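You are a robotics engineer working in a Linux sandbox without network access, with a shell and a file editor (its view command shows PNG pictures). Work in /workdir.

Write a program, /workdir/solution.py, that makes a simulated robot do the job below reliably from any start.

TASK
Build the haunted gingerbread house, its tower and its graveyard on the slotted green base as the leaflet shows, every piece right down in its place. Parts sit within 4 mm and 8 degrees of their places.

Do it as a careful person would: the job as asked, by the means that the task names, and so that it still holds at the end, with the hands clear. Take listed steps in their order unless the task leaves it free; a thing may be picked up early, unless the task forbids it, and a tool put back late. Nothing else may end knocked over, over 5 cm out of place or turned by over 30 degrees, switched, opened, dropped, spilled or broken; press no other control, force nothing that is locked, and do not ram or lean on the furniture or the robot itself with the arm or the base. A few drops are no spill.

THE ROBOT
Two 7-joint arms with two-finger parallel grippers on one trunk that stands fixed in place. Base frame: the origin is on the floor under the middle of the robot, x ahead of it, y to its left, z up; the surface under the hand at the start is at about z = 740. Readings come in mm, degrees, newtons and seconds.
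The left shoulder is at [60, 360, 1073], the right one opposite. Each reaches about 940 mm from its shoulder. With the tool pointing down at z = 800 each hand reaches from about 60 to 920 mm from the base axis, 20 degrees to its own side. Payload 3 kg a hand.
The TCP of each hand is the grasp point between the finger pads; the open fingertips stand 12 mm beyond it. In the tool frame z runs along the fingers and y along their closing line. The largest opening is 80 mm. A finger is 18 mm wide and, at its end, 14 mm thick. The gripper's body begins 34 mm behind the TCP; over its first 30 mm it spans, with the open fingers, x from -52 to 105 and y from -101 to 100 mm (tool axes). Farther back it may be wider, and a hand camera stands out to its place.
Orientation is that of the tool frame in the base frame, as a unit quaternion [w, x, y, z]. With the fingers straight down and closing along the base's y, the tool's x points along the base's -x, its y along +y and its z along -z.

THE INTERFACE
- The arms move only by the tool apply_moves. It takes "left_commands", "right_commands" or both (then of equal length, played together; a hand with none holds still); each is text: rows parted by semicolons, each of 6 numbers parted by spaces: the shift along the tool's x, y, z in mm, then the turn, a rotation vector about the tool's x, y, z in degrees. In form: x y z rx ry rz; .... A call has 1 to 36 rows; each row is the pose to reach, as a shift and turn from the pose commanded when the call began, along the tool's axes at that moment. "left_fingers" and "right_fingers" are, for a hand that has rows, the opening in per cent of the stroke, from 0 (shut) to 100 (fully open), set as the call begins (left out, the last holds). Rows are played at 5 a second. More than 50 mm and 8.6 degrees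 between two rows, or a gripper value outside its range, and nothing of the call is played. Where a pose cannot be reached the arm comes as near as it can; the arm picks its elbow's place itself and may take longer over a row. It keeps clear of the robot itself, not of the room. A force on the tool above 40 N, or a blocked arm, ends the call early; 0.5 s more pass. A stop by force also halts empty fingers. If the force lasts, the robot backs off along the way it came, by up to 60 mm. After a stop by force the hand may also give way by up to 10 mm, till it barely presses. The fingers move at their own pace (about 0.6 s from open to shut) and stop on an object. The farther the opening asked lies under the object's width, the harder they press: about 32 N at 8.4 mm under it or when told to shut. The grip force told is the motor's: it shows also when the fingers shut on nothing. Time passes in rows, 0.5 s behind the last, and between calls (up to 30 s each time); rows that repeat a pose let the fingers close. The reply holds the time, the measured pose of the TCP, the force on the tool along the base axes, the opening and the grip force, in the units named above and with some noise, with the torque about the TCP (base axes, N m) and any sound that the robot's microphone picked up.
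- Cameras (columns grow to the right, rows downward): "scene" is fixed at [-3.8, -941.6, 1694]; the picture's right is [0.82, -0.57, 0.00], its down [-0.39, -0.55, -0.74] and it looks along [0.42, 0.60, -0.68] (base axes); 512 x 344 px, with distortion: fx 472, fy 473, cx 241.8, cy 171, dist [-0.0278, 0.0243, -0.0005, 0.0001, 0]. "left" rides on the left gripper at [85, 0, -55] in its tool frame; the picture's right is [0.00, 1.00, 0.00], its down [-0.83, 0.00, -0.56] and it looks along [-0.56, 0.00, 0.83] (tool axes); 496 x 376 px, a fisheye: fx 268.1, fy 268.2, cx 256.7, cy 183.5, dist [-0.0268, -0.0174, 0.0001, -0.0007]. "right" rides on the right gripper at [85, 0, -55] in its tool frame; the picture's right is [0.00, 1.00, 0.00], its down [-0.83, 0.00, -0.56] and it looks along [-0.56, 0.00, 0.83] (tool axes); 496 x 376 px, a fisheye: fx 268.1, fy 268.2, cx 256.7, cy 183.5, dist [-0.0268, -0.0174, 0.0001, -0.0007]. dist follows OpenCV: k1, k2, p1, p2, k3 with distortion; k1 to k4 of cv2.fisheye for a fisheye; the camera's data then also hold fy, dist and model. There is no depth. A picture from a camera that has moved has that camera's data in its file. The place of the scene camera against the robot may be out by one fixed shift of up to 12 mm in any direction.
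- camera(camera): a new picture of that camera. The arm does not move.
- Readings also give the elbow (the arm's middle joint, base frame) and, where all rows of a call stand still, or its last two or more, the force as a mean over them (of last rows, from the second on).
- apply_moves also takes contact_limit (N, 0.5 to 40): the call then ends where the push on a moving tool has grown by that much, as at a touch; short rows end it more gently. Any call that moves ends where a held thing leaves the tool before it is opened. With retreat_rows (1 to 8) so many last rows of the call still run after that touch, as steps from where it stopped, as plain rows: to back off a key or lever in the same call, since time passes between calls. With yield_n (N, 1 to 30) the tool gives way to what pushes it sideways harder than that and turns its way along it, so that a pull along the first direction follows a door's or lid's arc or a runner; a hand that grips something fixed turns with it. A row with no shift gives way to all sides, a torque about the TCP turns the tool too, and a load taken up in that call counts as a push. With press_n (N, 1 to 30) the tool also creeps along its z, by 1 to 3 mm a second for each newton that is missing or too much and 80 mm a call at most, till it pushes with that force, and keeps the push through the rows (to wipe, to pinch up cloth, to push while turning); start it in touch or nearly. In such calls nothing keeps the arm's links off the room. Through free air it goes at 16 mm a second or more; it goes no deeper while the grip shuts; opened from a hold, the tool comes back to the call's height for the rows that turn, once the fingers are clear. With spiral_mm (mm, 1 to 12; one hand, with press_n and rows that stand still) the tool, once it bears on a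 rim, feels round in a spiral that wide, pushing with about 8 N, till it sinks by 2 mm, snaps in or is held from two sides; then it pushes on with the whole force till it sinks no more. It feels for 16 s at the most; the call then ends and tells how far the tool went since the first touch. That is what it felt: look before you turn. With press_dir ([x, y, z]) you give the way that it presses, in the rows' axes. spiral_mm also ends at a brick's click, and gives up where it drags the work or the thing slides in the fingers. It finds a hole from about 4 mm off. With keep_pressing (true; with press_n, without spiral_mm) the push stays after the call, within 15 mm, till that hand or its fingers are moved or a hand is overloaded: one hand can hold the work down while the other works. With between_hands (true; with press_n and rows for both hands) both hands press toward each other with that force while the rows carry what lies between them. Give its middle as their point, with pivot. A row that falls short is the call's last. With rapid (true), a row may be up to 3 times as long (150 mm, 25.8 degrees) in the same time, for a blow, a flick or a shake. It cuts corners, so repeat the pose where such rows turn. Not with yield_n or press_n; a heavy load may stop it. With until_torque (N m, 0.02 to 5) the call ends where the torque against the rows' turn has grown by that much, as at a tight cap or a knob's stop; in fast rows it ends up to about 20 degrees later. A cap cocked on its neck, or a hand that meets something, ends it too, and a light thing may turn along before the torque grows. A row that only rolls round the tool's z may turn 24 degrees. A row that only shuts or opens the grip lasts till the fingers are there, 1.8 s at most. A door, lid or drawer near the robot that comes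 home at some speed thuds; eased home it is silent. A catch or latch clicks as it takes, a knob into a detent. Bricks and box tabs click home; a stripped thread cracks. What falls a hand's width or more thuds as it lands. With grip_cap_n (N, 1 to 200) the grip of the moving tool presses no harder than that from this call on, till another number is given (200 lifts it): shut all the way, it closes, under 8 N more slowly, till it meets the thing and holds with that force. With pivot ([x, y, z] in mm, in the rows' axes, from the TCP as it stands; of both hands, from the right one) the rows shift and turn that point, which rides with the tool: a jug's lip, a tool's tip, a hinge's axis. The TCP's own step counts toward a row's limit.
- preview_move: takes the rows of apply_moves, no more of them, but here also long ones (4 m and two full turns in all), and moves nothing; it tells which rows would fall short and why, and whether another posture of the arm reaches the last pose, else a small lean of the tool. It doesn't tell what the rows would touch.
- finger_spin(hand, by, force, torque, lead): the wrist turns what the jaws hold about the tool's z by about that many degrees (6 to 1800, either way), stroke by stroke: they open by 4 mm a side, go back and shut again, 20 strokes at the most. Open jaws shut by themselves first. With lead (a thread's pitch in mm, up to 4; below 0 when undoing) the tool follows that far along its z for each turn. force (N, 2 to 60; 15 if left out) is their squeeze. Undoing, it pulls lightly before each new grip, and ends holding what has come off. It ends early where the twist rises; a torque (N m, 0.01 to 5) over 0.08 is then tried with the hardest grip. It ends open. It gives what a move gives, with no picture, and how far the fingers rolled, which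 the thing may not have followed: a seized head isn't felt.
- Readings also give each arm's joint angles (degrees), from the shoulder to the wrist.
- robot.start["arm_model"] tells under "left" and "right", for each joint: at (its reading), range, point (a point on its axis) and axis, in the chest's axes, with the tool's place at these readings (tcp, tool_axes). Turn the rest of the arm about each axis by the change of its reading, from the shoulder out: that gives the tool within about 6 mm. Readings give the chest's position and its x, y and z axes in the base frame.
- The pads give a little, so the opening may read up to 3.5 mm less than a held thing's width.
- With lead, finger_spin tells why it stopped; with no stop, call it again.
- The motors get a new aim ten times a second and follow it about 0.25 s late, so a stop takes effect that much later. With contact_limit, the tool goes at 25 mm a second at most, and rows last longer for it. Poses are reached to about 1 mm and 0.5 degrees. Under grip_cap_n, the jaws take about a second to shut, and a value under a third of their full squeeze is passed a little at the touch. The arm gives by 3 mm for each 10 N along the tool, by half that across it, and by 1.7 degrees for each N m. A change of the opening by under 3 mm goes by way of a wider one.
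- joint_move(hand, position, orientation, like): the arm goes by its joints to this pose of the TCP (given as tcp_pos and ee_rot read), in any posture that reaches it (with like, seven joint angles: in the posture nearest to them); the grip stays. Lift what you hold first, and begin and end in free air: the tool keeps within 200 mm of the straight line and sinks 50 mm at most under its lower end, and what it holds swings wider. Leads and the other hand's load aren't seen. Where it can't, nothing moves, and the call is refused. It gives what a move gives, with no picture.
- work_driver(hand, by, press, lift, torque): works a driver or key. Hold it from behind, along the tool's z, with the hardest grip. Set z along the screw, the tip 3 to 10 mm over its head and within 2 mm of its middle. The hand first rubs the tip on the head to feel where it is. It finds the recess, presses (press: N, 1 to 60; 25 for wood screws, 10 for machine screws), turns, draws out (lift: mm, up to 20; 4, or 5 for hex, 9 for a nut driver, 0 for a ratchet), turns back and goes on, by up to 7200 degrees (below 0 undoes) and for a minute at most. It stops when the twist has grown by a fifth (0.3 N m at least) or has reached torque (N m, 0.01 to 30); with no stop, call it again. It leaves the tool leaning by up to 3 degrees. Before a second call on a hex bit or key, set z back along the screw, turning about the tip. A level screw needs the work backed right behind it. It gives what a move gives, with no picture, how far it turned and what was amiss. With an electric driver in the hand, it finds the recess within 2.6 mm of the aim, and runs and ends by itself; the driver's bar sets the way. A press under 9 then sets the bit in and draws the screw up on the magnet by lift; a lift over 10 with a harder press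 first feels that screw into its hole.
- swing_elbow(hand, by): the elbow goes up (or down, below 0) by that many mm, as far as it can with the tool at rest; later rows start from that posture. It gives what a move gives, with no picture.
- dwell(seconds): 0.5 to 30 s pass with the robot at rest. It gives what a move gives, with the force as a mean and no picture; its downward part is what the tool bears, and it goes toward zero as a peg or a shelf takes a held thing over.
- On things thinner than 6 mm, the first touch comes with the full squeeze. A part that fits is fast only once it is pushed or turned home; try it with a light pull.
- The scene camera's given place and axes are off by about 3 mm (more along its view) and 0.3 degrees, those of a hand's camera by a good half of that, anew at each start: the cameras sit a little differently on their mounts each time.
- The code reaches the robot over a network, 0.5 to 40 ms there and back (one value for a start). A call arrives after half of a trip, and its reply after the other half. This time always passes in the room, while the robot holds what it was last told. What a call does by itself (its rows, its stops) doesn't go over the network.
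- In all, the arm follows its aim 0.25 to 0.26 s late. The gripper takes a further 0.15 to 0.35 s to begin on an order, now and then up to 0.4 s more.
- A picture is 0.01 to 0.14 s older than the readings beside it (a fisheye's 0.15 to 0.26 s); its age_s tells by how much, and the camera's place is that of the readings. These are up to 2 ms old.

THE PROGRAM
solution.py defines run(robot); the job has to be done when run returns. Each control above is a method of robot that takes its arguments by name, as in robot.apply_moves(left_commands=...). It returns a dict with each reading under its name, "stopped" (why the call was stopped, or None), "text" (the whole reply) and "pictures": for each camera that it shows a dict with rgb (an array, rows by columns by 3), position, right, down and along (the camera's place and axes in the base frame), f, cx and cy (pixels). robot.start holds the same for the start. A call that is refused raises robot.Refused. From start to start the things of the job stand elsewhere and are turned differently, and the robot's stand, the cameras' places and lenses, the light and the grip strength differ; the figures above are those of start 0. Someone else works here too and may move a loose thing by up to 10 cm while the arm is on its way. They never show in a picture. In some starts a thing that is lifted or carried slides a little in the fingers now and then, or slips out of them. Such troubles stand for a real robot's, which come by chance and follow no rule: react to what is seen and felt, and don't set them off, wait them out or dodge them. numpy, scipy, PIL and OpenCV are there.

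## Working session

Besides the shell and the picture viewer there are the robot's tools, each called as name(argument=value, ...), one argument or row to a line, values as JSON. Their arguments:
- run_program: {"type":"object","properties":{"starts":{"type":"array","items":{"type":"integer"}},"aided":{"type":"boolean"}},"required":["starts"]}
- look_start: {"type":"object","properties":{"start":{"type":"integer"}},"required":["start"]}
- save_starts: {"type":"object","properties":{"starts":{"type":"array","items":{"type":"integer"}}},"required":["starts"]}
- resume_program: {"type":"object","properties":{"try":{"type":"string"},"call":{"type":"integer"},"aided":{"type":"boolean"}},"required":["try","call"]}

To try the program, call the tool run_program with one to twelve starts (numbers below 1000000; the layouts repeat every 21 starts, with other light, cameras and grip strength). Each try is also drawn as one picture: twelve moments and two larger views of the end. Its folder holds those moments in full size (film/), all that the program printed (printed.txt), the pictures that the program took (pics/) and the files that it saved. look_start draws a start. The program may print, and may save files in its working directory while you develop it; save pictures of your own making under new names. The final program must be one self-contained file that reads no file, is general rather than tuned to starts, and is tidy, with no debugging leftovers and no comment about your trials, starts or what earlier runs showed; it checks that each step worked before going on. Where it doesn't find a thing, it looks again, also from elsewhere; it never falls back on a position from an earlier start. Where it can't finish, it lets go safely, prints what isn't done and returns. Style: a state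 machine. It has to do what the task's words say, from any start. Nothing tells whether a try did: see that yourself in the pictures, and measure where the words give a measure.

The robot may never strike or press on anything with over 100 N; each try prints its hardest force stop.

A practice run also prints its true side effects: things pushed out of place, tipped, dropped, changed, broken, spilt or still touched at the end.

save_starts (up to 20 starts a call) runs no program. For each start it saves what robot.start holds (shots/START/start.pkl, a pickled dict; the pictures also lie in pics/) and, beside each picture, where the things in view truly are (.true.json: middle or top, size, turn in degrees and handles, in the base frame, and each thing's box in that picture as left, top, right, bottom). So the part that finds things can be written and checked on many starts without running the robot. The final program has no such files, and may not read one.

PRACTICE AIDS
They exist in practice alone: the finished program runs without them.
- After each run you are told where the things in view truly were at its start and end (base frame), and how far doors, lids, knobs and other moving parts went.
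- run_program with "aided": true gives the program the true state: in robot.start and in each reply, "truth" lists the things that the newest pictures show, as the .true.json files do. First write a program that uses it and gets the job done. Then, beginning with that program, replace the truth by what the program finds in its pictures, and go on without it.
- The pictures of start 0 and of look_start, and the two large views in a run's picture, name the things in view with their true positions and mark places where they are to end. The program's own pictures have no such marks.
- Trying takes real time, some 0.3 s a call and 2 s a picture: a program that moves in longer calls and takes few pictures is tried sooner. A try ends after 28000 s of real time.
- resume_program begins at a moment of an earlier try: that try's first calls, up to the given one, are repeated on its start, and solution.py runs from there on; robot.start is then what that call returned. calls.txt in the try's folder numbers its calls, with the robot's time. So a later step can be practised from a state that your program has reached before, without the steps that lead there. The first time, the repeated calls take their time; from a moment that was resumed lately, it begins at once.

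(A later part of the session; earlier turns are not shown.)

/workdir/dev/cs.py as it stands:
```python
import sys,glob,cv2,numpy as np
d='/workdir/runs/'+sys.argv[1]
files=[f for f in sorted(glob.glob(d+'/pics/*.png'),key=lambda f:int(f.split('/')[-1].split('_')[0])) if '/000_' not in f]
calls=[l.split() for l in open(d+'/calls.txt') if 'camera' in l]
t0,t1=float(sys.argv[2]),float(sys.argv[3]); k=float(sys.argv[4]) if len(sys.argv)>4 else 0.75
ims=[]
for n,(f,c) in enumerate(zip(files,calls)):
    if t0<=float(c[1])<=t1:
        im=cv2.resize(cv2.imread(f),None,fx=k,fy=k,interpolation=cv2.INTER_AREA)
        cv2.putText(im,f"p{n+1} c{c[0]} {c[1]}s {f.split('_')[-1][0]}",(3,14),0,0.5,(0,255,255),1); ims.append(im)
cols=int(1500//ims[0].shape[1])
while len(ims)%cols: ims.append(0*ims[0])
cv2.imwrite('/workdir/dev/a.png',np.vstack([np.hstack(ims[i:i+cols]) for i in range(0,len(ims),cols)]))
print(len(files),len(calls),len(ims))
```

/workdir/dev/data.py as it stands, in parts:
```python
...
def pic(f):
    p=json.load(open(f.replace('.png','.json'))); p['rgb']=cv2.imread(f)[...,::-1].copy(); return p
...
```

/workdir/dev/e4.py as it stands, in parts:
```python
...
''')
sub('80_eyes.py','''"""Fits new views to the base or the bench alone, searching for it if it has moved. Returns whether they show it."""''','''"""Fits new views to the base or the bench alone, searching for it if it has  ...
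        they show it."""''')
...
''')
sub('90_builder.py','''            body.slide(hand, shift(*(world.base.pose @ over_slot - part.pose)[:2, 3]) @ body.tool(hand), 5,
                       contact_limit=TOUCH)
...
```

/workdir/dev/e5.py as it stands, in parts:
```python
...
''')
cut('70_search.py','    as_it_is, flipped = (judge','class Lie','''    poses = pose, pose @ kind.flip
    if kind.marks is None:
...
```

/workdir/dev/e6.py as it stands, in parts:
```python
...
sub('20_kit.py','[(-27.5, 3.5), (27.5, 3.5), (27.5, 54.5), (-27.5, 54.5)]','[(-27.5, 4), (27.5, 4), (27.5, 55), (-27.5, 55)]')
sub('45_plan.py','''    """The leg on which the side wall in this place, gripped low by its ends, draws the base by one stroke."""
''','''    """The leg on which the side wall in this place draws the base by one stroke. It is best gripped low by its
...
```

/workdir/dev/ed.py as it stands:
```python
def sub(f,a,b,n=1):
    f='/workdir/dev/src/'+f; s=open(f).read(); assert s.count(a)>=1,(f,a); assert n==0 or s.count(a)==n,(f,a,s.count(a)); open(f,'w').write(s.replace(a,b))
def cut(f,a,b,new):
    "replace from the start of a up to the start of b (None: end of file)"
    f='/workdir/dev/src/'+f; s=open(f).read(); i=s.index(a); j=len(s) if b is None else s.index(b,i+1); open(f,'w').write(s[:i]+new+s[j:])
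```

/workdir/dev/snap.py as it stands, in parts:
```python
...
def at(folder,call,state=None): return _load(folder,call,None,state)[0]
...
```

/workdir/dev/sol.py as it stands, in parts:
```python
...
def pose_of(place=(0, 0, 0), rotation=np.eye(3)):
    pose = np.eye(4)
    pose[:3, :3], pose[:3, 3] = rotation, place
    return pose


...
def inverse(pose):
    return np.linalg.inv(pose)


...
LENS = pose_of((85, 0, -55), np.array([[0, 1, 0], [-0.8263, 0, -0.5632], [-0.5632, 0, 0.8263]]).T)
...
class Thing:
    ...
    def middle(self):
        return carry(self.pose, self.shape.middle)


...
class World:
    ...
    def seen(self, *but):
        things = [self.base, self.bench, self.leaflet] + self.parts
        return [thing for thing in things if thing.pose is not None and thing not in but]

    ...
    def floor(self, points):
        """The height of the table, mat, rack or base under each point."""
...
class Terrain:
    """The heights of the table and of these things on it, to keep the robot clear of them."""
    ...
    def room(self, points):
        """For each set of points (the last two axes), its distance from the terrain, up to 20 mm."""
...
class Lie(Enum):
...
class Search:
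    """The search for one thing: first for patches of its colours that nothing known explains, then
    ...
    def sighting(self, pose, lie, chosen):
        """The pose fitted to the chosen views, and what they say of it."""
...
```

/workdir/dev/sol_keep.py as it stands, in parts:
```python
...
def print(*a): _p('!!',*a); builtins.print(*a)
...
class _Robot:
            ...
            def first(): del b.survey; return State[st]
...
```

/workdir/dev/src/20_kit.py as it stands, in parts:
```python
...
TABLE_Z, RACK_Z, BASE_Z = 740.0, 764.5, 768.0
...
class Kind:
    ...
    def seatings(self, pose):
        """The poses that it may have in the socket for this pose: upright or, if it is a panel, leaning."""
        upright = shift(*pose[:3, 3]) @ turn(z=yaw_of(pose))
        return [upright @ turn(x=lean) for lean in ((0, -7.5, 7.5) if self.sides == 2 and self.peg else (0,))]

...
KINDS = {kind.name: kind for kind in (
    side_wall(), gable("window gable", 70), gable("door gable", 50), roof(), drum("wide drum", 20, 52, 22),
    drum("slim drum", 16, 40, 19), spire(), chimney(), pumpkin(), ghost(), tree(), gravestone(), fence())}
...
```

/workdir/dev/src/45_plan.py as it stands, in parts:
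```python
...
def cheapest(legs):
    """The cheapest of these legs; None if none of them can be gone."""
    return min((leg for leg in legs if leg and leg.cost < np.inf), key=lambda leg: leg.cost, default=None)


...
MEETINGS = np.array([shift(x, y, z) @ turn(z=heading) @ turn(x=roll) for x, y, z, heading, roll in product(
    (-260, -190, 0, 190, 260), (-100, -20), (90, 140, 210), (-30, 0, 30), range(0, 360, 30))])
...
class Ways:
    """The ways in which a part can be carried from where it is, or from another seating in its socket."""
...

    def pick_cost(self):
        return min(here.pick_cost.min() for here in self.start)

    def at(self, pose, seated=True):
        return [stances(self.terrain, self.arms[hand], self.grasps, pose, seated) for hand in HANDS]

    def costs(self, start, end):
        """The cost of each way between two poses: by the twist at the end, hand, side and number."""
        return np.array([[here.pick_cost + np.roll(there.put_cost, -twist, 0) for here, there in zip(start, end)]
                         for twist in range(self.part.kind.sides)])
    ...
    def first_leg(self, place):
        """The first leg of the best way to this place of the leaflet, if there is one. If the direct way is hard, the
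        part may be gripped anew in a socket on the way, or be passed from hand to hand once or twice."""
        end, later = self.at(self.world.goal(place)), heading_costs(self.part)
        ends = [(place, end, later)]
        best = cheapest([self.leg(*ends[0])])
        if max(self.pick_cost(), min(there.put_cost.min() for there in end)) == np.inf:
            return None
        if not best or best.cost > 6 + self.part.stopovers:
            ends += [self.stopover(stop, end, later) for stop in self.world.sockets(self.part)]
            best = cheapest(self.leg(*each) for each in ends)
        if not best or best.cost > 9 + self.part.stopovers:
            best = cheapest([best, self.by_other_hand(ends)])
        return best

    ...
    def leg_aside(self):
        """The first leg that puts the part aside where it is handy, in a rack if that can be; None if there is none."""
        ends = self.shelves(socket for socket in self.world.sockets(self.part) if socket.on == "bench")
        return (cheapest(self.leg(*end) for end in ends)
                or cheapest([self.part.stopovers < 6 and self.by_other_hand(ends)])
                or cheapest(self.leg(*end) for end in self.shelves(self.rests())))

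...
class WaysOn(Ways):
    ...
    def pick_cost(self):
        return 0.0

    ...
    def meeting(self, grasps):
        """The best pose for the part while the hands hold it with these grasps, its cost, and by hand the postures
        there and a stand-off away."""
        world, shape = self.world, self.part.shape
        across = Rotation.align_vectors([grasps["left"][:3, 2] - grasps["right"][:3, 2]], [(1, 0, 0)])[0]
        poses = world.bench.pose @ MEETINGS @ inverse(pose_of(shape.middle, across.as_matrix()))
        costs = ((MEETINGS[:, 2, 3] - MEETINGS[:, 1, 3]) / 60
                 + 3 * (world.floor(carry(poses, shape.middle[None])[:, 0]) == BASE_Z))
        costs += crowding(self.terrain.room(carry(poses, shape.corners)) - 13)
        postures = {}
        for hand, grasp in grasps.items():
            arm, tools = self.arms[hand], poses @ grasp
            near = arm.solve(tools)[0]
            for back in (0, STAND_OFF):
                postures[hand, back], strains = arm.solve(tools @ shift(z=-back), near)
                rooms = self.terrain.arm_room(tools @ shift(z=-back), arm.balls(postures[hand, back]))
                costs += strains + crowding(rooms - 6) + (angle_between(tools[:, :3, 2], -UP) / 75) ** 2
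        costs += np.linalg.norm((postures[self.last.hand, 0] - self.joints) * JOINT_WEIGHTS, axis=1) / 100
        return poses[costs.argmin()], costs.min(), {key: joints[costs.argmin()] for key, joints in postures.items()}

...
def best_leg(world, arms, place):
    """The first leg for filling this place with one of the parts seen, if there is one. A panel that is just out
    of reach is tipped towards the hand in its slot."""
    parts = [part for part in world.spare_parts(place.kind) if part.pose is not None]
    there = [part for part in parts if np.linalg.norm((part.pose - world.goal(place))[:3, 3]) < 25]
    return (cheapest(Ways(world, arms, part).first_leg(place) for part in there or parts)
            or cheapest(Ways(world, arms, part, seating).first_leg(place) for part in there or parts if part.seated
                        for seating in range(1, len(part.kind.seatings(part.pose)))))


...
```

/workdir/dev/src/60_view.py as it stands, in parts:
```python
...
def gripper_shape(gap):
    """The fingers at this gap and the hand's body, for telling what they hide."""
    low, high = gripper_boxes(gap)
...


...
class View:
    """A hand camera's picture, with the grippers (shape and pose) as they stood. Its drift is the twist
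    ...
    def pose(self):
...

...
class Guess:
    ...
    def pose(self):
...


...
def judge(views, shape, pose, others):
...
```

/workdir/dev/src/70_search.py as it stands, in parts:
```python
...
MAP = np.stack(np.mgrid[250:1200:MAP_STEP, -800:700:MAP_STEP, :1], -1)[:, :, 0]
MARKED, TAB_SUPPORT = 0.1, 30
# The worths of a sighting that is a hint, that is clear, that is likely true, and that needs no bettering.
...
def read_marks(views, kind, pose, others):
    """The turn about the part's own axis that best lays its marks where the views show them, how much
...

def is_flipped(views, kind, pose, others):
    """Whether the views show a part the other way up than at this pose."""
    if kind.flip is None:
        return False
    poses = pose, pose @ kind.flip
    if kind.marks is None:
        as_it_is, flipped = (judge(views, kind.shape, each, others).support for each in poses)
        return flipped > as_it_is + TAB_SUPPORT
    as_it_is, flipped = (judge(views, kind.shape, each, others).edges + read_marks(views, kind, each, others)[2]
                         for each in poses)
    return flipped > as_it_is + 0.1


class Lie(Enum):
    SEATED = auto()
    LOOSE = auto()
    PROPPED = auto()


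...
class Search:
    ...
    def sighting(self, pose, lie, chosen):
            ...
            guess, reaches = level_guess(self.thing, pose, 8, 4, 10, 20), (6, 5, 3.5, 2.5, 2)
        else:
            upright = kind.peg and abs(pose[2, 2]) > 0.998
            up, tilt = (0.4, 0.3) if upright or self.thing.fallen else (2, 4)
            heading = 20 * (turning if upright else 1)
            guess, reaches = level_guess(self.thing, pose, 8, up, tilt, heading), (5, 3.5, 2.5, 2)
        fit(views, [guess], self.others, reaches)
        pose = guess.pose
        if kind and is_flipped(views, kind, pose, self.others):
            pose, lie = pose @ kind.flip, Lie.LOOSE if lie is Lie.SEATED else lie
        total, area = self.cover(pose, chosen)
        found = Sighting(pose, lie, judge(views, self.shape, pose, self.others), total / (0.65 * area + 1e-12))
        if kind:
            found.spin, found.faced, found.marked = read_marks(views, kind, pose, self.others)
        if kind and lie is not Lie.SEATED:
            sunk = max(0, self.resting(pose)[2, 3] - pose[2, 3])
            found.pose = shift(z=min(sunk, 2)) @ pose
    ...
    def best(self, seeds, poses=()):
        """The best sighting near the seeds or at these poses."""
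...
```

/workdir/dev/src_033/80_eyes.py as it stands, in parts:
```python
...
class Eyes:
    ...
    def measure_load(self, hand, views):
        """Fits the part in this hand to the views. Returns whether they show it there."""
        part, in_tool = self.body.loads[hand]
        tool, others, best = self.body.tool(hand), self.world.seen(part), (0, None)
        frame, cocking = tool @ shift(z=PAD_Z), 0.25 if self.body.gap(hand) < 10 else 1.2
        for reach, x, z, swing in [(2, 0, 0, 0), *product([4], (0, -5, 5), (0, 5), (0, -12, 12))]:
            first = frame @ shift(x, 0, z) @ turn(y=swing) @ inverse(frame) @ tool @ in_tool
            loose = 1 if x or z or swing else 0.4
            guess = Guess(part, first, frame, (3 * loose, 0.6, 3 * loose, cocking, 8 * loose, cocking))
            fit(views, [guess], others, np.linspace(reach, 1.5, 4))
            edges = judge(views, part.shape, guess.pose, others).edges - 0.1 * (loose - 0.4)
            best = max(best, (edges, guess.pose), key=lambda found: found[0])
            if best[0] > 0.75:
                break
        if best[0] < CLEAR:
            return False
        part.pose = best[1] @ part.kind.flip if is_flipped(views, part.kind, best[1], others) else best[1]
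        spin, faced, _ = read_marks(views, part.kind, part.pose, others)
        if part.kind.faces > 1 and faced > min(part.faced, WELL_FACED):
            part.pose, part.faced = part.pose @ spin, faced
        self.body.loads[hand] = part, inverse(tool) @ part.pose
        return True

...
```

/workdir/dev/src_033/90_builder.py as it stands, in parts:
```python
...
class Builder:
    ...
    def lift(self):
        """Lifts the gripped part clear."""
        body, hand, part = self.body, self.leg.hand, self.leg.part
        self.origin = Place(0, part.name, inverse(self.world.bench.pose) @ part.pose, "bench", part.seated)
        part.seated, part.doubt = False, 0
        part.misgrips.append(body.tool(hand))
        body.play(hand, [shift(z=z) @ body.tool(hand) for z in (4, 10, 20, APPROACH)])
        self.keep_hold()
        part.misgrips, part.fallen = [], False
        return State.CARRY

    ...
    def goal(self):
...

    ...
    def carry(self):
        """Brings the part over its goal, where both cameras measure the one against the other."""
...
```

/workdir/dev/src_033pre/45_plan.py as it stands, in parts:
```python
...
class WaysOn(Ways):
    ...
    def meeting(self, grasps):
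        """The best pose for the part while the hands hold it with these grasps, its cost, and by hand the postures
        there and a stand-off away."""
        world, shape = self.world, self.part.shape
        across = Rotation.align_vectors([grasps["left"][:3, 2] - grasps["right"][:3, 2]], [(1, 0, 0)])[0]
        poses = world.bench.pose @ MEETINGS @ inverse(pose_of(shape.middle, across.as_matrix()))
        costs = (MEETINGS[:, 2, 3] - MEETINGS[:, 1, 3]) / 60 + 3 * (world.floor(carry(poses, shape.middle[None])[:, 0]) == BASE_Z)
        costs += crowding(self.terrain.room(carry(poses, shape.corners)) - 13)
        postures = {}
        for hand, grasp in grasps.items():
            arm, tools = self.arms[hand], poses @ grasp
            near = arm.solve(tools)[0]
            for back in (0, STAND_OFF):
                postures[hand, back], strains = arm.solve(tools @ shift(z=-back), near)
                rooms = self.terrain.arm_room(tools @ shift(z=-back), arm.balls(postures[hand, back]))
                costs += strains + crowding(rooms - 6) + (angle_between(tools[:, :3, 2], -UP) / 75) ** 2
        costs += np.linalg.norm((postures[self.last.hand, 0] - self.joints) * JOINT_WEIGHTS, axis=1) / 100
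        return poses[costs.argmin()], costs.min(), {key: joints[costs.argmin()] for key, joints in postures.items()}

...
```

```bash
cd /workdir/dev; cat > q8.py <<'EOF'
from rp import *
K=KINDS['side wall']; FL=K.flip; K.flip=None
d='/workdir/runs/035_start318'
files=[f for f in sorted(glob.glob(d+'/pics/*.png'),key=lambda f:int(f.split('/')[-1].split('_')[0])) if '/000_' not in f]
print(files)
from snap import *
b=at('034_start318',246,'PLAN'); w=b.world; t=w.parts[0]
for f in files[:2]:
    h=f.split('_')[-1][:-4]; q=pic(f); T=pose_of(q['position'],np.array([q['right'],q['down'],q['along']]).T)@inverse(LENS)
    v=[View(q,b.eyes.cameras[h],[(gripper_shape(80),T)])]
    for s in K.seatings(t.pose):
        g=Search(v,w,t).sighting(s,Lie.SEATED,[0])
        print([ (round(j.edges,2),round(j.around,2),round(j.seen),round(j.support)) for j in (judge(v,t.shape,p,w.seen(t)) for p in (g.pose,g.pose@FL))],round(g.worth,2))
EOF
OMP_NUM_THREADS=1 python q8.py; python cs.py 035_start318 0 100000 1 | tail -1; sed -n 335,374p src/60_view.py
```

```text
['/workdir/runs/035_start318/pics/206_right.png', '/workdir/runs/035_start318/pics/211_left.png', '/workdir/runs/035_start318/pics/218_right.png', '/workdir/runs/035_start318/pics/229_right.png', '/workdir/runs/035_start318/pics/234_left.png', '/workdir/runs/035_start318/pics/238_left.png']
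[(np.float64(0.48), np.float64(0.04), 298, 10), (np.float64(0.38), np.float64(0.06), 309, -23)] 0.65
[(np.float64(0.2), np.float64(0.05), 292, -74), (np.float64(0.17), np.float64(0.05), 301, -85)] 0.34
[(np.float64(0.19), np.float64(0.04), 305, -75), (np.float64(0.19), np.float64(0.05), 317, -82)] 0.32
[(np.float64(0.72), np.float64(0.01), 714, 226), (np.float64(0.75), np.float64(0.01), 723, 248)] 0.97
[(np.float64(0.25), np.float64(0.02), 621, -110), (np.float64(0.33), np.float64(0.03), 582, -56)] 0.22
[(np.float64(0.2), np.float64(0.04), 608, -143), (np.float64(0.21), np.float64(0.04), 570, -132)] 0.12
6 43 6
            camera.mount = twisted(next(twists))


@dataclass
class Verdict:
    """How well pictures bear out a pose: the share of the outline that lies on clear edges, the share of
    the surroundings that have its colour too, and the length of outline seen (pixels)."""
    edges: float
    around: float
    seen: float

    @property
    def support(self):
        """The length of outline that speaks for the pose, less that which speaks against it."""
        return (self.edges - self.around - 0.4) * self.seen


def judge(views, shape, pose, others):
    sums = np.zeros(3)
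    for view in views:
        found = match_edges(view, shape, pose, others, 1.5)
        close = 1 / (1 + (found.offset / np.maximum(0.8, 0.7 * view.scale(found.at))) ** 4)
        on_edges = np.minimum(1, found.clarity / 0.45) * close
        sums += np.array([on_edges, found.beyond, np.ones(len(close))]) @ found.length
    return Verdict(*(sums[:2] / max(sums[2], 1e-6)), sums[2])


def mark_shares(views, kind, poses, others):
    """For each of these poses of the same form, how well their colours show at the marks that the
    views would see, and how much of the marks they would see at all."""
    at, normals = carry(poses, kind.marks["at"]), kind.marks["normal"] @ np.swapaxes(poses[..., :3, :3], -1, -2)
    shown, seen = np.zeros((2, len(poses)))
    for view in views:
        weights = np.clip(3 * dot(unit(view.eye - at), normals) - 0.5, 0, 1) * view.scale(at)
        weights *= view.sees(at.reshape(-1, 3), others).reshape(weights.shape)
        shown += dot(weights, view.chance(kind.marks["colour"], view.pixels(at).swapaxes(0, 1)).T - 0.25)
        seen += weights.sum(1)
    return shown, seen
```

View /workdir/dev/a.png

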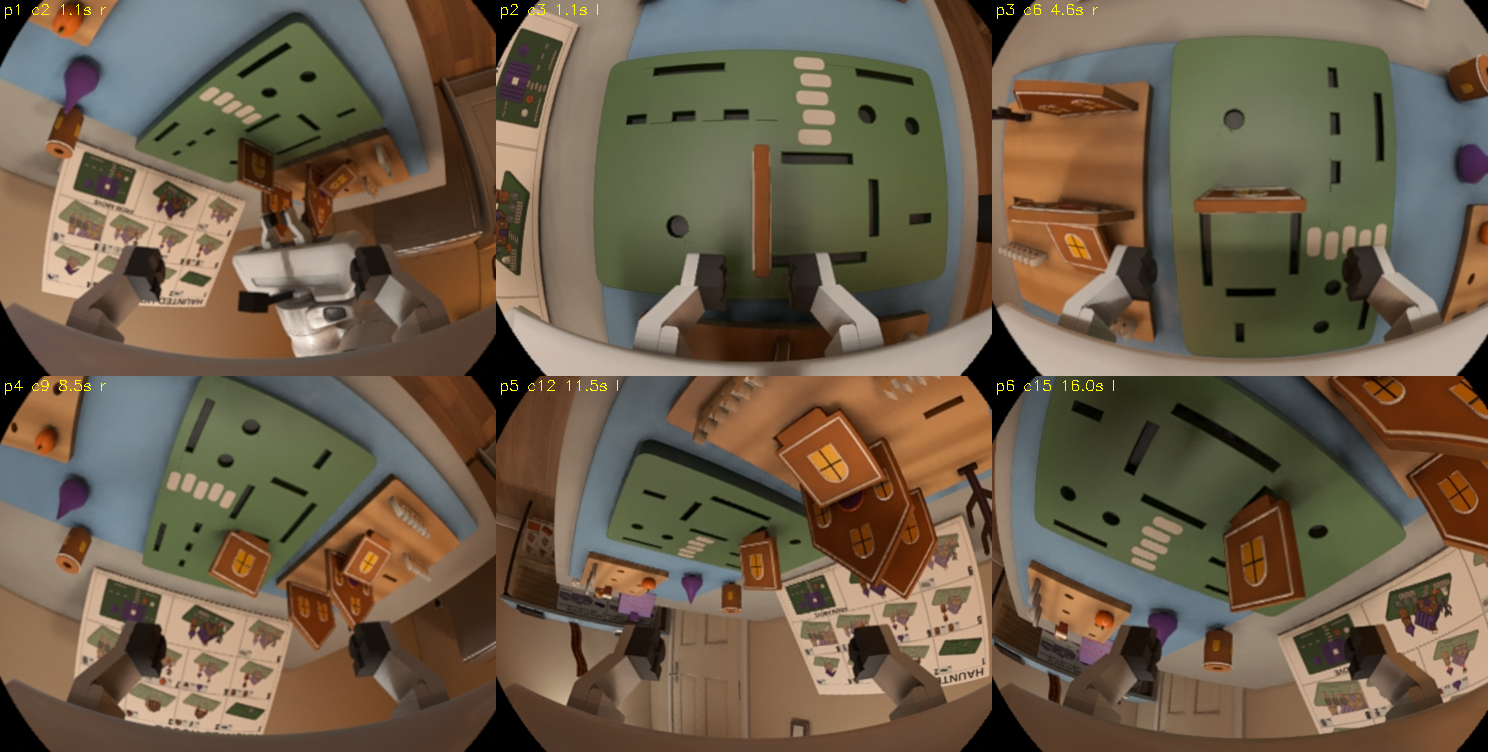

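```bash
cd /workdir/dev; cat > e7.py <<'EOF'
from ed import *
sub('70_search.py','MARKED, TAB_SUPPORT = 0.1, 30','MARKED, TAB_SUPPORT = 0.1, 60')
cut('70_search.py','def is_flipped','class Lie','''def is_flipped(views, part, pose, others):
    """Whether the views show a part the other way up than at this pose. Without marks only its tab can tell, and
    that little is heeded only if the part has fallen."""
    kind = part.kind
    if kind.flip is None or (kind.marks is None and not part.fallen):
        return False
    poses = pose, pose @ kind.flip
    if kind.marks is None:
        as_it_is, flipped = (judge(views, kind.shape, each, others).support for each in poses)
        return flipped > as_it_is + TAB_SUPPORT
    as_it_is, flipped = (judge(views, kind.shape, each, others).edges + read_marks(views, kind, each, others)[2]
                         for each in poses)
    return flipped > as_it_is + 0.1


''')
sub('70_search.py','is_flipped(views, kind, pose, self.others)','is_flipped(views, self.thing, pose, self.others)')
sub('80_eyes.py','is_flipped(views, part.kind, best[1], others)','is_flipped(views, part, best[1], others)')
sub('80_eyes.py','''        self.body.loads[hand] = part, inverse(tool) @ part.pose
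        return True''','''        self.body.loads[hand], part.fallen = (part, inverse(tool) @ part.pose), False
        return True''')
sub('90_builder.py','part.misgrips, part.fallen = [], False','part.misgrips = []')
sub('45_plan.py','''    def pick_cost(self):
        return min(here.pick_cost.min() for here in self.start)
''','''    def pick_cost(self):
        return min(here.pick_cost.min() for here in self.start)

    def sockets(self):
        """The free sockets for the part over which no loose part lies."""
        world, part = self.world, self.part
        loose = Terrain([other for other in world.seen(part) if other.kind and not other.seated])
        return [place for place in world.sockets(part) if loose.room(carry(world.goal(place), part.shape.skin)) > 0]
''')
sub('45_plan.py','for stop in self.world.sockets(self.part)]','for stop in self.sockets()]')
sub('45_plan.py','socket for socket in self.world.sockets(self.part) if','socket for socket in self.sockets() if')
sub('45_plan.py','''    """The first leg for filling this place with one of the parts seen, if there is one. A panel that is just out
    of reach is tipped towards the hand in its slot."""''','''    """The first leg for filling this place with one of the parts seen, if there is one; a part that is there
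    already, or lies on the base, goes first. A panel that is just out of reach is tipped towards the hand in its
    slot."""''')
sub('45_plan.py','''    return (cheapest(Ways(world, arms, part).first_leg(place) for part in there or parts)
            or cheapest(Ways(world, arms, part, seating).first_leg(place) for part in there or parts if part.seated
''','''    parts = there or [part for part in parts if not part.seated and world.floor(part.middle[None]) == BASE_Z] or parts
    return (cheapest(Ways(world, arms, part).first_leg(place) for part in parts)
            or cheapest(Ways(world, arms, part, seating).first_leg(place) for part in parts if part.seated
''')
EOF
python e7.py; python build.py hooks res; cat > q7.py <<'EOF'
from snap import *
b=at('034_start318',246,'PLAN'); w=b.world
t=w.parts[0]; W=Ways(w,b.body.arms,t); print([p.pose[:2,3].tolist() for p in W.sockets()],len(w.sockets(t)))
l=best_leg(w,b.body.arms,w.places[1]); print(l and (l.cost,l.hand,l.place))
print(w.floor(t.middle[None]),BASE_Z)
EOF
OMP_NUM_THREADS=1 python q7.py
```

```text
[[-320.0, 10.0], [16.5, 30.0], [-66.5, 30.0], [-25.0, -5.0], [-90.0, -76.0], [70.0, -76.0]] 6
(np.float64(7.67953229547675), 'left', Place(step=0, kind='side wall', pose=None, on='air', socket=True, part=None))
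[767.99962668] 768.0
```

resume_program(
  try="033_start318",
  call=175,
)

```text
start 318: the program ran to its end; ended at 485 s after 52 calls; force stops 0; side effects: none; picture: runs/036_start318/film.png
truly, at the start (base frame, mm): slotted garden base middle [800.0, -47.0, 760.0], turned 3.0 degrees; door gable middle [790.0, 123.0, 813.0], turned -90.0 degrees; window gable middle [880.0, 123.0, 813.0], turned -90.0 degrees; side wall middle [735.0, 123.0, 789.0], turned -90.0 degrees; side wall middle [790.0, 228.0, 789.0], turned -90.0 degrees; biscuit tree middle [880.0, 228.0, 805.0], turned -90.0 degrees; fence middle [680.0, 123.0, 775.0], turned -90.0 degrees; fence middle [735.0, 228.0, 775.0], turned -90.0 degrees; gravestone middle [668.0, -287.0, 778.0], turned -90.0 degrees; gravestone middle [668.0, -345.0, 778.0], turned -90.0 degrees; gravestone middle [668.0, -403.0, 778.0], turned -90.0 degrees; chocolate roof middle [816.0, -518.0, 783.0], turned 97.0 degrees; chimney middle [769.0, -210.0, 769.0], turned -126.0 degrees; wide tower drum middle [940.0, -236.0, 783.0], turned 133.0 degrees; slim tower drum middle [715.0, -522.0, 756.0], turned -180.0 degrees; spire middle [854.0, -247.0, 781.0], turned 153.0 degrees
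truly, at the end (base frame, mm): slotted garden base middle [657.0, -61.0, 760.0], turned -15.0 degrees; door gable middle [798.0, 123.0, 813.0], turned -90.0 degrees; window gable middle [880.0, 123.0, 813.0], turned -90.0 degrees; side wall middle [760.0, 128.0, 783.0], turned -90.0 degrees; side wall middle [681.0, -37.0, 793.0], turned -106.0 degrees; biscuit tree middle [880.0, 228.0, 805.0], turned -90.0 degrees; fence middle [680.0, 123.0, 775.0], turned -90.0 degrees; fence middle [735.0, 228.0, 775.0], turned -90.0 degrees; gravestone middle [668.0, -287.0, 778.0], turned -90.0 degrees; gravestone middle [668.0, -345.0, 778.0], turned -90.0 degrees; gravestone middle [668.0, -403.0, 778.0], turned -90.0 degrees; chocolate roof middle [816.0, -518.0, 783.0], turned 97.0 degrees; chimney middle [720.0, -427.0, 773.0], turned 90.0 degrees; wide tower drum middle [940.0, -236.0, 783.0], turned 133.0 degrees; slim tower drum middle [715.0, -522.0, 756.0], turned -180.0 degrees; spire middle [854.0, -247.0, 781.0], turned 153.0 degrees
not done: step 2, side wall
not done: step 2, window gable
not done: step 3, door gable
not done: step 4, roof
not done: step 5, wide drum
not done: step 5, slim drum
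not done: step 6, spire
not done: step 6, chimney
not done: step 7, pumpkin
not done: step 7, ghost
not done: step 7, tree
not done: step 8, gravestone
not done: step 8, gravestone
not done: step 8, gravestone
not done: step 9, fence
not done: step 9, fence
sim 485 s, real 143 s, cpu 33 s, mem 438 MB
```

```bash
cd /workdir/runs; d=$(ls -d 036*); grep -v "not done" $d/dbg.txt
```

```text
[380s c246 p0 cpu1.3] plan side wall left cost 20.0 w7 lean 40 -> base side wall step 2
grasp [ 2.6  0.  50.1] 7.0 [-68.1, -2.6, -0.0, 0.0, 0.0, -8.9]
    confirm side wall p1 True [0.4, 0.5, -0.1, 0.0, 0.1, 0.1] e0.76 n657 w0.97 
[395s c257 p1 cpu0.7] pick
    find_ground base p2 True [3.5, 2.5, 0.0, -0.0, 0.0, 6.0] e0.85 n2758 w1.06 
    follow_ground base p2 True [0.2, -0.7, 0.0, 0.0, -0.0, 0.1] e0.93 n2751  
[403s c263 p2 cpu9.8] draw
    follow_ground base p3 True [0.0, -0.4, 0.0, 0.0, -0.0, 0.0] e0.93 n2529  
    measure_seat side wall p3 True [0.1, -4.3, -1.2, -1.4, -0.2, 5.8] e0.87 n707 w1.08 
[414s c265 p3 cpu0.2] check
[414s c265 p3 cpu1.0] plan side wall right cost 18.2 w7 lean 0 -> base side wall step 2
grasp [-0.  0. 51.] 7.0 [-47.8, 1.3, -0.0, 0.0, 0.0, -13.7]
    confirm side wall p4 True [0.4, 0.9, 0.0, -0.4, 0.0, -0.7] e0.72 n733 w1.00 
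[432s c273 p4 cpu0.6] pick
    find_ground base p5 True [2.1, -1.5, -0.0, 0.0, -0.0, 5.1] e0.89 n2215 w1.03 
    follow_ground base p5 True [0.1, -0.3, 0.0, 0.0, -0.0, -0.0] e0.90 n2225  
[440s c279 p5 cpu8.7] draw
    follow_ground base p6 True [-0.0, -0.2, 0.0, 0.0, -0.0, -0.0] e0.91 n2248  
    measure_seat side wall p6 True [-1.2, -0.4, -0.8, 0.8, -0.1, 5.5] e0.64 n698 w0.88 
[449s c281 p6 cpu0.2] check
[449s c281 p6 cpu1.0] plan side wall left cost 18.2 w7 lean 0 -> base side wall step 2
grasp [ 0. -0. 51.] 7.0 [-48.4, -6.5, -0.0, 0.0, 0.0, -14.0]
    confirm side wall p7 True [-1.1, -0.1, 0.0, -0.2, -0.1, -0.4] e0.71 n705 w1.02 
[468s c290 p7 cpu0.6] pick
    find_ground base p8 True [0.3, 0.3, 0.0, 0.0, -0.0, 0.6] e0.79 n2136 w1.00 
    follow_ground base p8 True [0.7, -0.1, 0.0, 0.0, 0.0, 0.5] e0.80 n2144  
[476s c296 p8 cpu8.4] draw
    follow_ground base p9 True [0.4, -0.1, 0.0, 0.0, 0.0, 0.2] e0.85 n2231  
    measure_seat side wall p9 True [0.4, -2.9, -1.0, 0.7, 0.4, 2.7] e0.77 n731 w1.07 
[485s c298 p9 cpu0.2] check
final [('side wall', [681.0, -35.0, 792.0]), ('side wall', [761.0, 128.0, 784.0]), ('window gable', [881.0, 123.0, 812.0]), ('door gable', [799.0, 124.0, 812.0]), ('roof', [815.0, -517.0, 783.0]), ('wide drum', [940.0, -236.0, 783.0]), ('slim drum', [714.0, -521.0, 757.0]), ('spire', [853.0, -247.0, 781.0]), ('chimney', [717.0, -427.0, 773.0]), ('pumpkin', [778.0, -287.0, 773.0]), ('ghost', [641.0, -507.0, 753.0]), ('tree', [880.0, 228.0, 804.0]), ('gravestone', [666.0, -286.0, 777.0]), ('gravestone', [666.0, -344.0, 777.0]), ('gravestone', [666.0, -402.0, 777.0]), ('fence', [736.0, 229.0, 774.0]), ('fence', [680.0, 124.0, 774.0])]
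!! sim 485 s, real 143 s, cpu 33 s, mem 438 MB
```

```bash
cd /workdir/dev; cat > e8.py <<'EOF'
from ed import *
sub('45_plan.py','''    parts = there or [part for part in parts if not part.seated and world.floor(part.middle[None]) == BASE_Z] or parts
''','''    on_base = [part for part in parts if not part.seated and world.floor(part.middle[None])[0] > RACK_Z + 1]
    parts = there or on_base or parts
''')
sub('45_plan.py','''        costs = ((MEETINGS[:, 2, 3] - MEETINGS[:, 1, 3]) / 60
                 + 3 * (world.floor(carry(poses, shape.middle[None])[:, 0]) == BASE_Z))
''','''        costs = (MEETINGS[:, 2, 3] - MEETINGS[:, 1, 3]) / 60
''')
EOF
python e8.py; grep -n "BASE_Z\|RACK_Z" src/*.py | head -20; python build.py final; cd ..; awk 'length>120' solution.py | wc -l; OMP_NUM_THREADS=1 python -c "import solution"; cd dev; OMP_NUM_THREADS=1 python q7.py; python unused.py | tail; diff -r src src_033 | head -120; grep -n "RACK_Z\b" -m1 src/20_kit.py
```

```text
src/20_kit.py:7:TABLE_Z, RACK_Z, BASE_Z = 740.0, 764.5, 768.0
src/40_world.py:41:        self.base, self.bench = Thing("base", BASE, level=BASE_Z), Thing("bench", BENCH, level=RACK_Z)
src/45_plan.py:284:    on_base = [part for part in parts if not part.seated and world.floor(part.middle[None])[0] > RACK_Z + 1]
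src/45_plan.py:334:BASE_SPOTS = np.array(list(product(range(-54, 55, 3), range(-141, 61, 3), [BASE_Z - RACK_Z])))
src/80_eyes.py:12:UNSEEN_Z = BASE_Z + 60
src/90_builder.py:176:        world.put_ground(world.base, shift(*reached[:2, 3], BASE_Z) @ turn(z=yaw_of(reached)))
0
[[-320.0, 10.0], [16.5, 30.0], [-66.5, 30.0], [-25.0, -5.0], [-90.0, -76.0], [70.0, -76.0]] 6
(np.float64(7.67953229547675), 'left', Place(step=0, kind='side wall', pose=None, on='air', socket=True, part=None))
[767.99962668] 768.0
unused ['_', 'check', 'draw', 'find', 'finish', 'hand_over', 'insert', 'inspect', 'lift', 'pick', 'plan', 'recover']
2984 lines Counter({0: 2984}) 120
diff -r src/20_kit.py src_033/20_kit.py
85c85
<     return Kind("side wall", Shape([wall, tab(40, BISCUIT)], [icing]), holds, 40, flip=shift(z=58) @ turn(x=180))
---
>     return Kind("side wall", Shape([wall, tab(40, BISCUIT)], [icing]), holds, 40)
diff -r src/45_plan.py src_033/45_plan.py
75,80d74
<     def sockets(self):
<         """The free sockets for the part over which no loose part lies."""
<         world, part = self.world, self.part
<         loose = Terrain([other for other in world.seen(part) if other.kind and not other.seated])
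<         return [place for place in world.sockets(part) if loose.room(carry(world.goal(place), part.shape.skin)) > 0]
< 
160c154
<             ends += [self.stopover(stop, end, later) for stop in self.sockets()]
---
>             ends += [self.stopover(stop, end, later) for stop in self.world.sockets(self.part)]
174c168
<         ends = self.shelves(socket for socket in self.sockets() if socket.on == "bench")
---
>         ends = self.shelves(socket for socket in self.world.sockets(self.part) if socket.on == "bench")
248c242,243
<         costs = (MEETINGS[:, 2, 3] - MEETINGS[:, 1, 3]) / 60
---
>         costs = ((MEETINGS[:, 2, 3] - MEETINGS[:, 1, 3]) / 60
>                  + 3 * (world.floor(carry(poses, shape.middle[None])[:, 0]) == BASE_Z))
279,281c274,275
<     """The first leg for filling this place with one of the parts seen, if there is one; a part that is there
<     already, or lies on the base, goes first. A panel that is just out of reach is tipped towards the hand in its
<     slot."""
---
>     """The first leg for filling this place with one of the parts seen, if there is one. A panel that is just out
>     of reach is tipped towards the hand in its slot."""
284,287c278,279
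<     on_base = [part for part in parts if not part.seated and world.floor(part.middle[None])[0] > RACK_Z + 1]
<     parts = there or on_base or parts
<     return (cheapest(Ways(world, arms, part).first_leg(place) for part in parts)
<             or cheapest(Ways(world, arms, part, seating).first_leg(place) for part in parts if part.seated
---
>     return (cheapest(Ways(world, arms, part).first_leg(place) for part in there or parts)
>             or cheapest(Ways(world, arms, part, seating).first_leg(place) for part in there or parts if part.seated
364,365c356
<     """The leg on which the side wall in this place draws the base by one stroke. It is best gripped low by its
<     ends; gripped high by them, it would swing between the pads."""
---
>     """The leg on which the side wall in this place, gripped low by its ends, draws the base by one stroke."""
368,369d358
<     heights = ways.grasps.tools[0, :, 2, 3]
<     prices = heights / 5 + np.where(ways.grasps.widths > 2 * PANEL, 15 * (heights > 40), 8)
371c360,361
<         here.pick_cost += np.where(np.abs(there.joints - here.joints)[..., 6] < 150, prices, np.inf)
---
>         fit_for_it = (ways.grasps.widths > 2 * PANEL) & (np.abs(there.joints - here.joints)[..., 6] < 150)
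>         here.pick_cost += np.where(fit_for_it, ways.grasps.tools[0, :, 2, 3] / 5, np.inf)
diff -r src/60_view.py src_033/60_view.py
346,350d345
<     @property
<     def support(self):
<         """The length of outline that speaks for the pose, less that which speaks against it."""
<         return (self.edges - self.around - 0.4) * self.seen
< 
diff -r src/70_search.py src_033/70_search.py
7c7
< MARKED, TAB_SUPPORT = 0.1, 60
---
> MARKED = 0.1
61,65c61,63
< def is_flipped(views, part, pose, others):
<     """Whether the views show a part the other way up than at this pose. Without marks only its tab can tell, and
<     that little is heeded only if the part has fallen."""
<     kind = part.kind
<     if kind.flip is None or (kind.marks is None and not part.fallen):
---
> def is_flipped(views, kind, pose, others):
>     """Whether the views show a part the other way up than at this pose."""
>     if kind.flip is None:
67,70d64
<     poses = pose, pose @ kind.flip
<     if kind.marks is None:
<         as_it_is, flipped = (judge(views, kind.shape, each, others).support for each in poses)
<         return flipped > as_it_is + TAB_SUPPORT
72c66
<                          for each in poses)
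---
>                          for each in (pose, pose @ kind.flip))
257c251
<         if kind and is_flipped(views, self.thing, pose, self.others):
---
>         if kind and is_flipped(views, kind, pose, self.others):
diff -r src/80_eyes.py src_033/80_eyes.py
270c270
<         part.pose = best[1] @ part.kind.flip if is_flipped(views, part, best[1], others) else best[1]
---
>         part.pose = best[1] @ part.kind.flip if is_flipped(views, part.kind, best[1], others) else best[1]
274c274
<         self.body.loads[hand], part.fallen = (part, inverse(tool) @ part.pose), False
---
>         self.body.loads[hand] = part, inverse(tool) @ part.pose
diff -r src/90_builder.py src_033/90_builder.py
200c200
<         part.misgrips = []
---
>         part.misgrips, part.fallen = [], False
7:TABLE_Z, RACK_Z, BASE_Z = 740.0, 764.5, 768.0
```

```bash
cd /workdir/dev; rm -rf src_037; cp -r src src_037; tail -3 ../solution.py
```

```text
def run(robot):
    Builder(robot).run()
```

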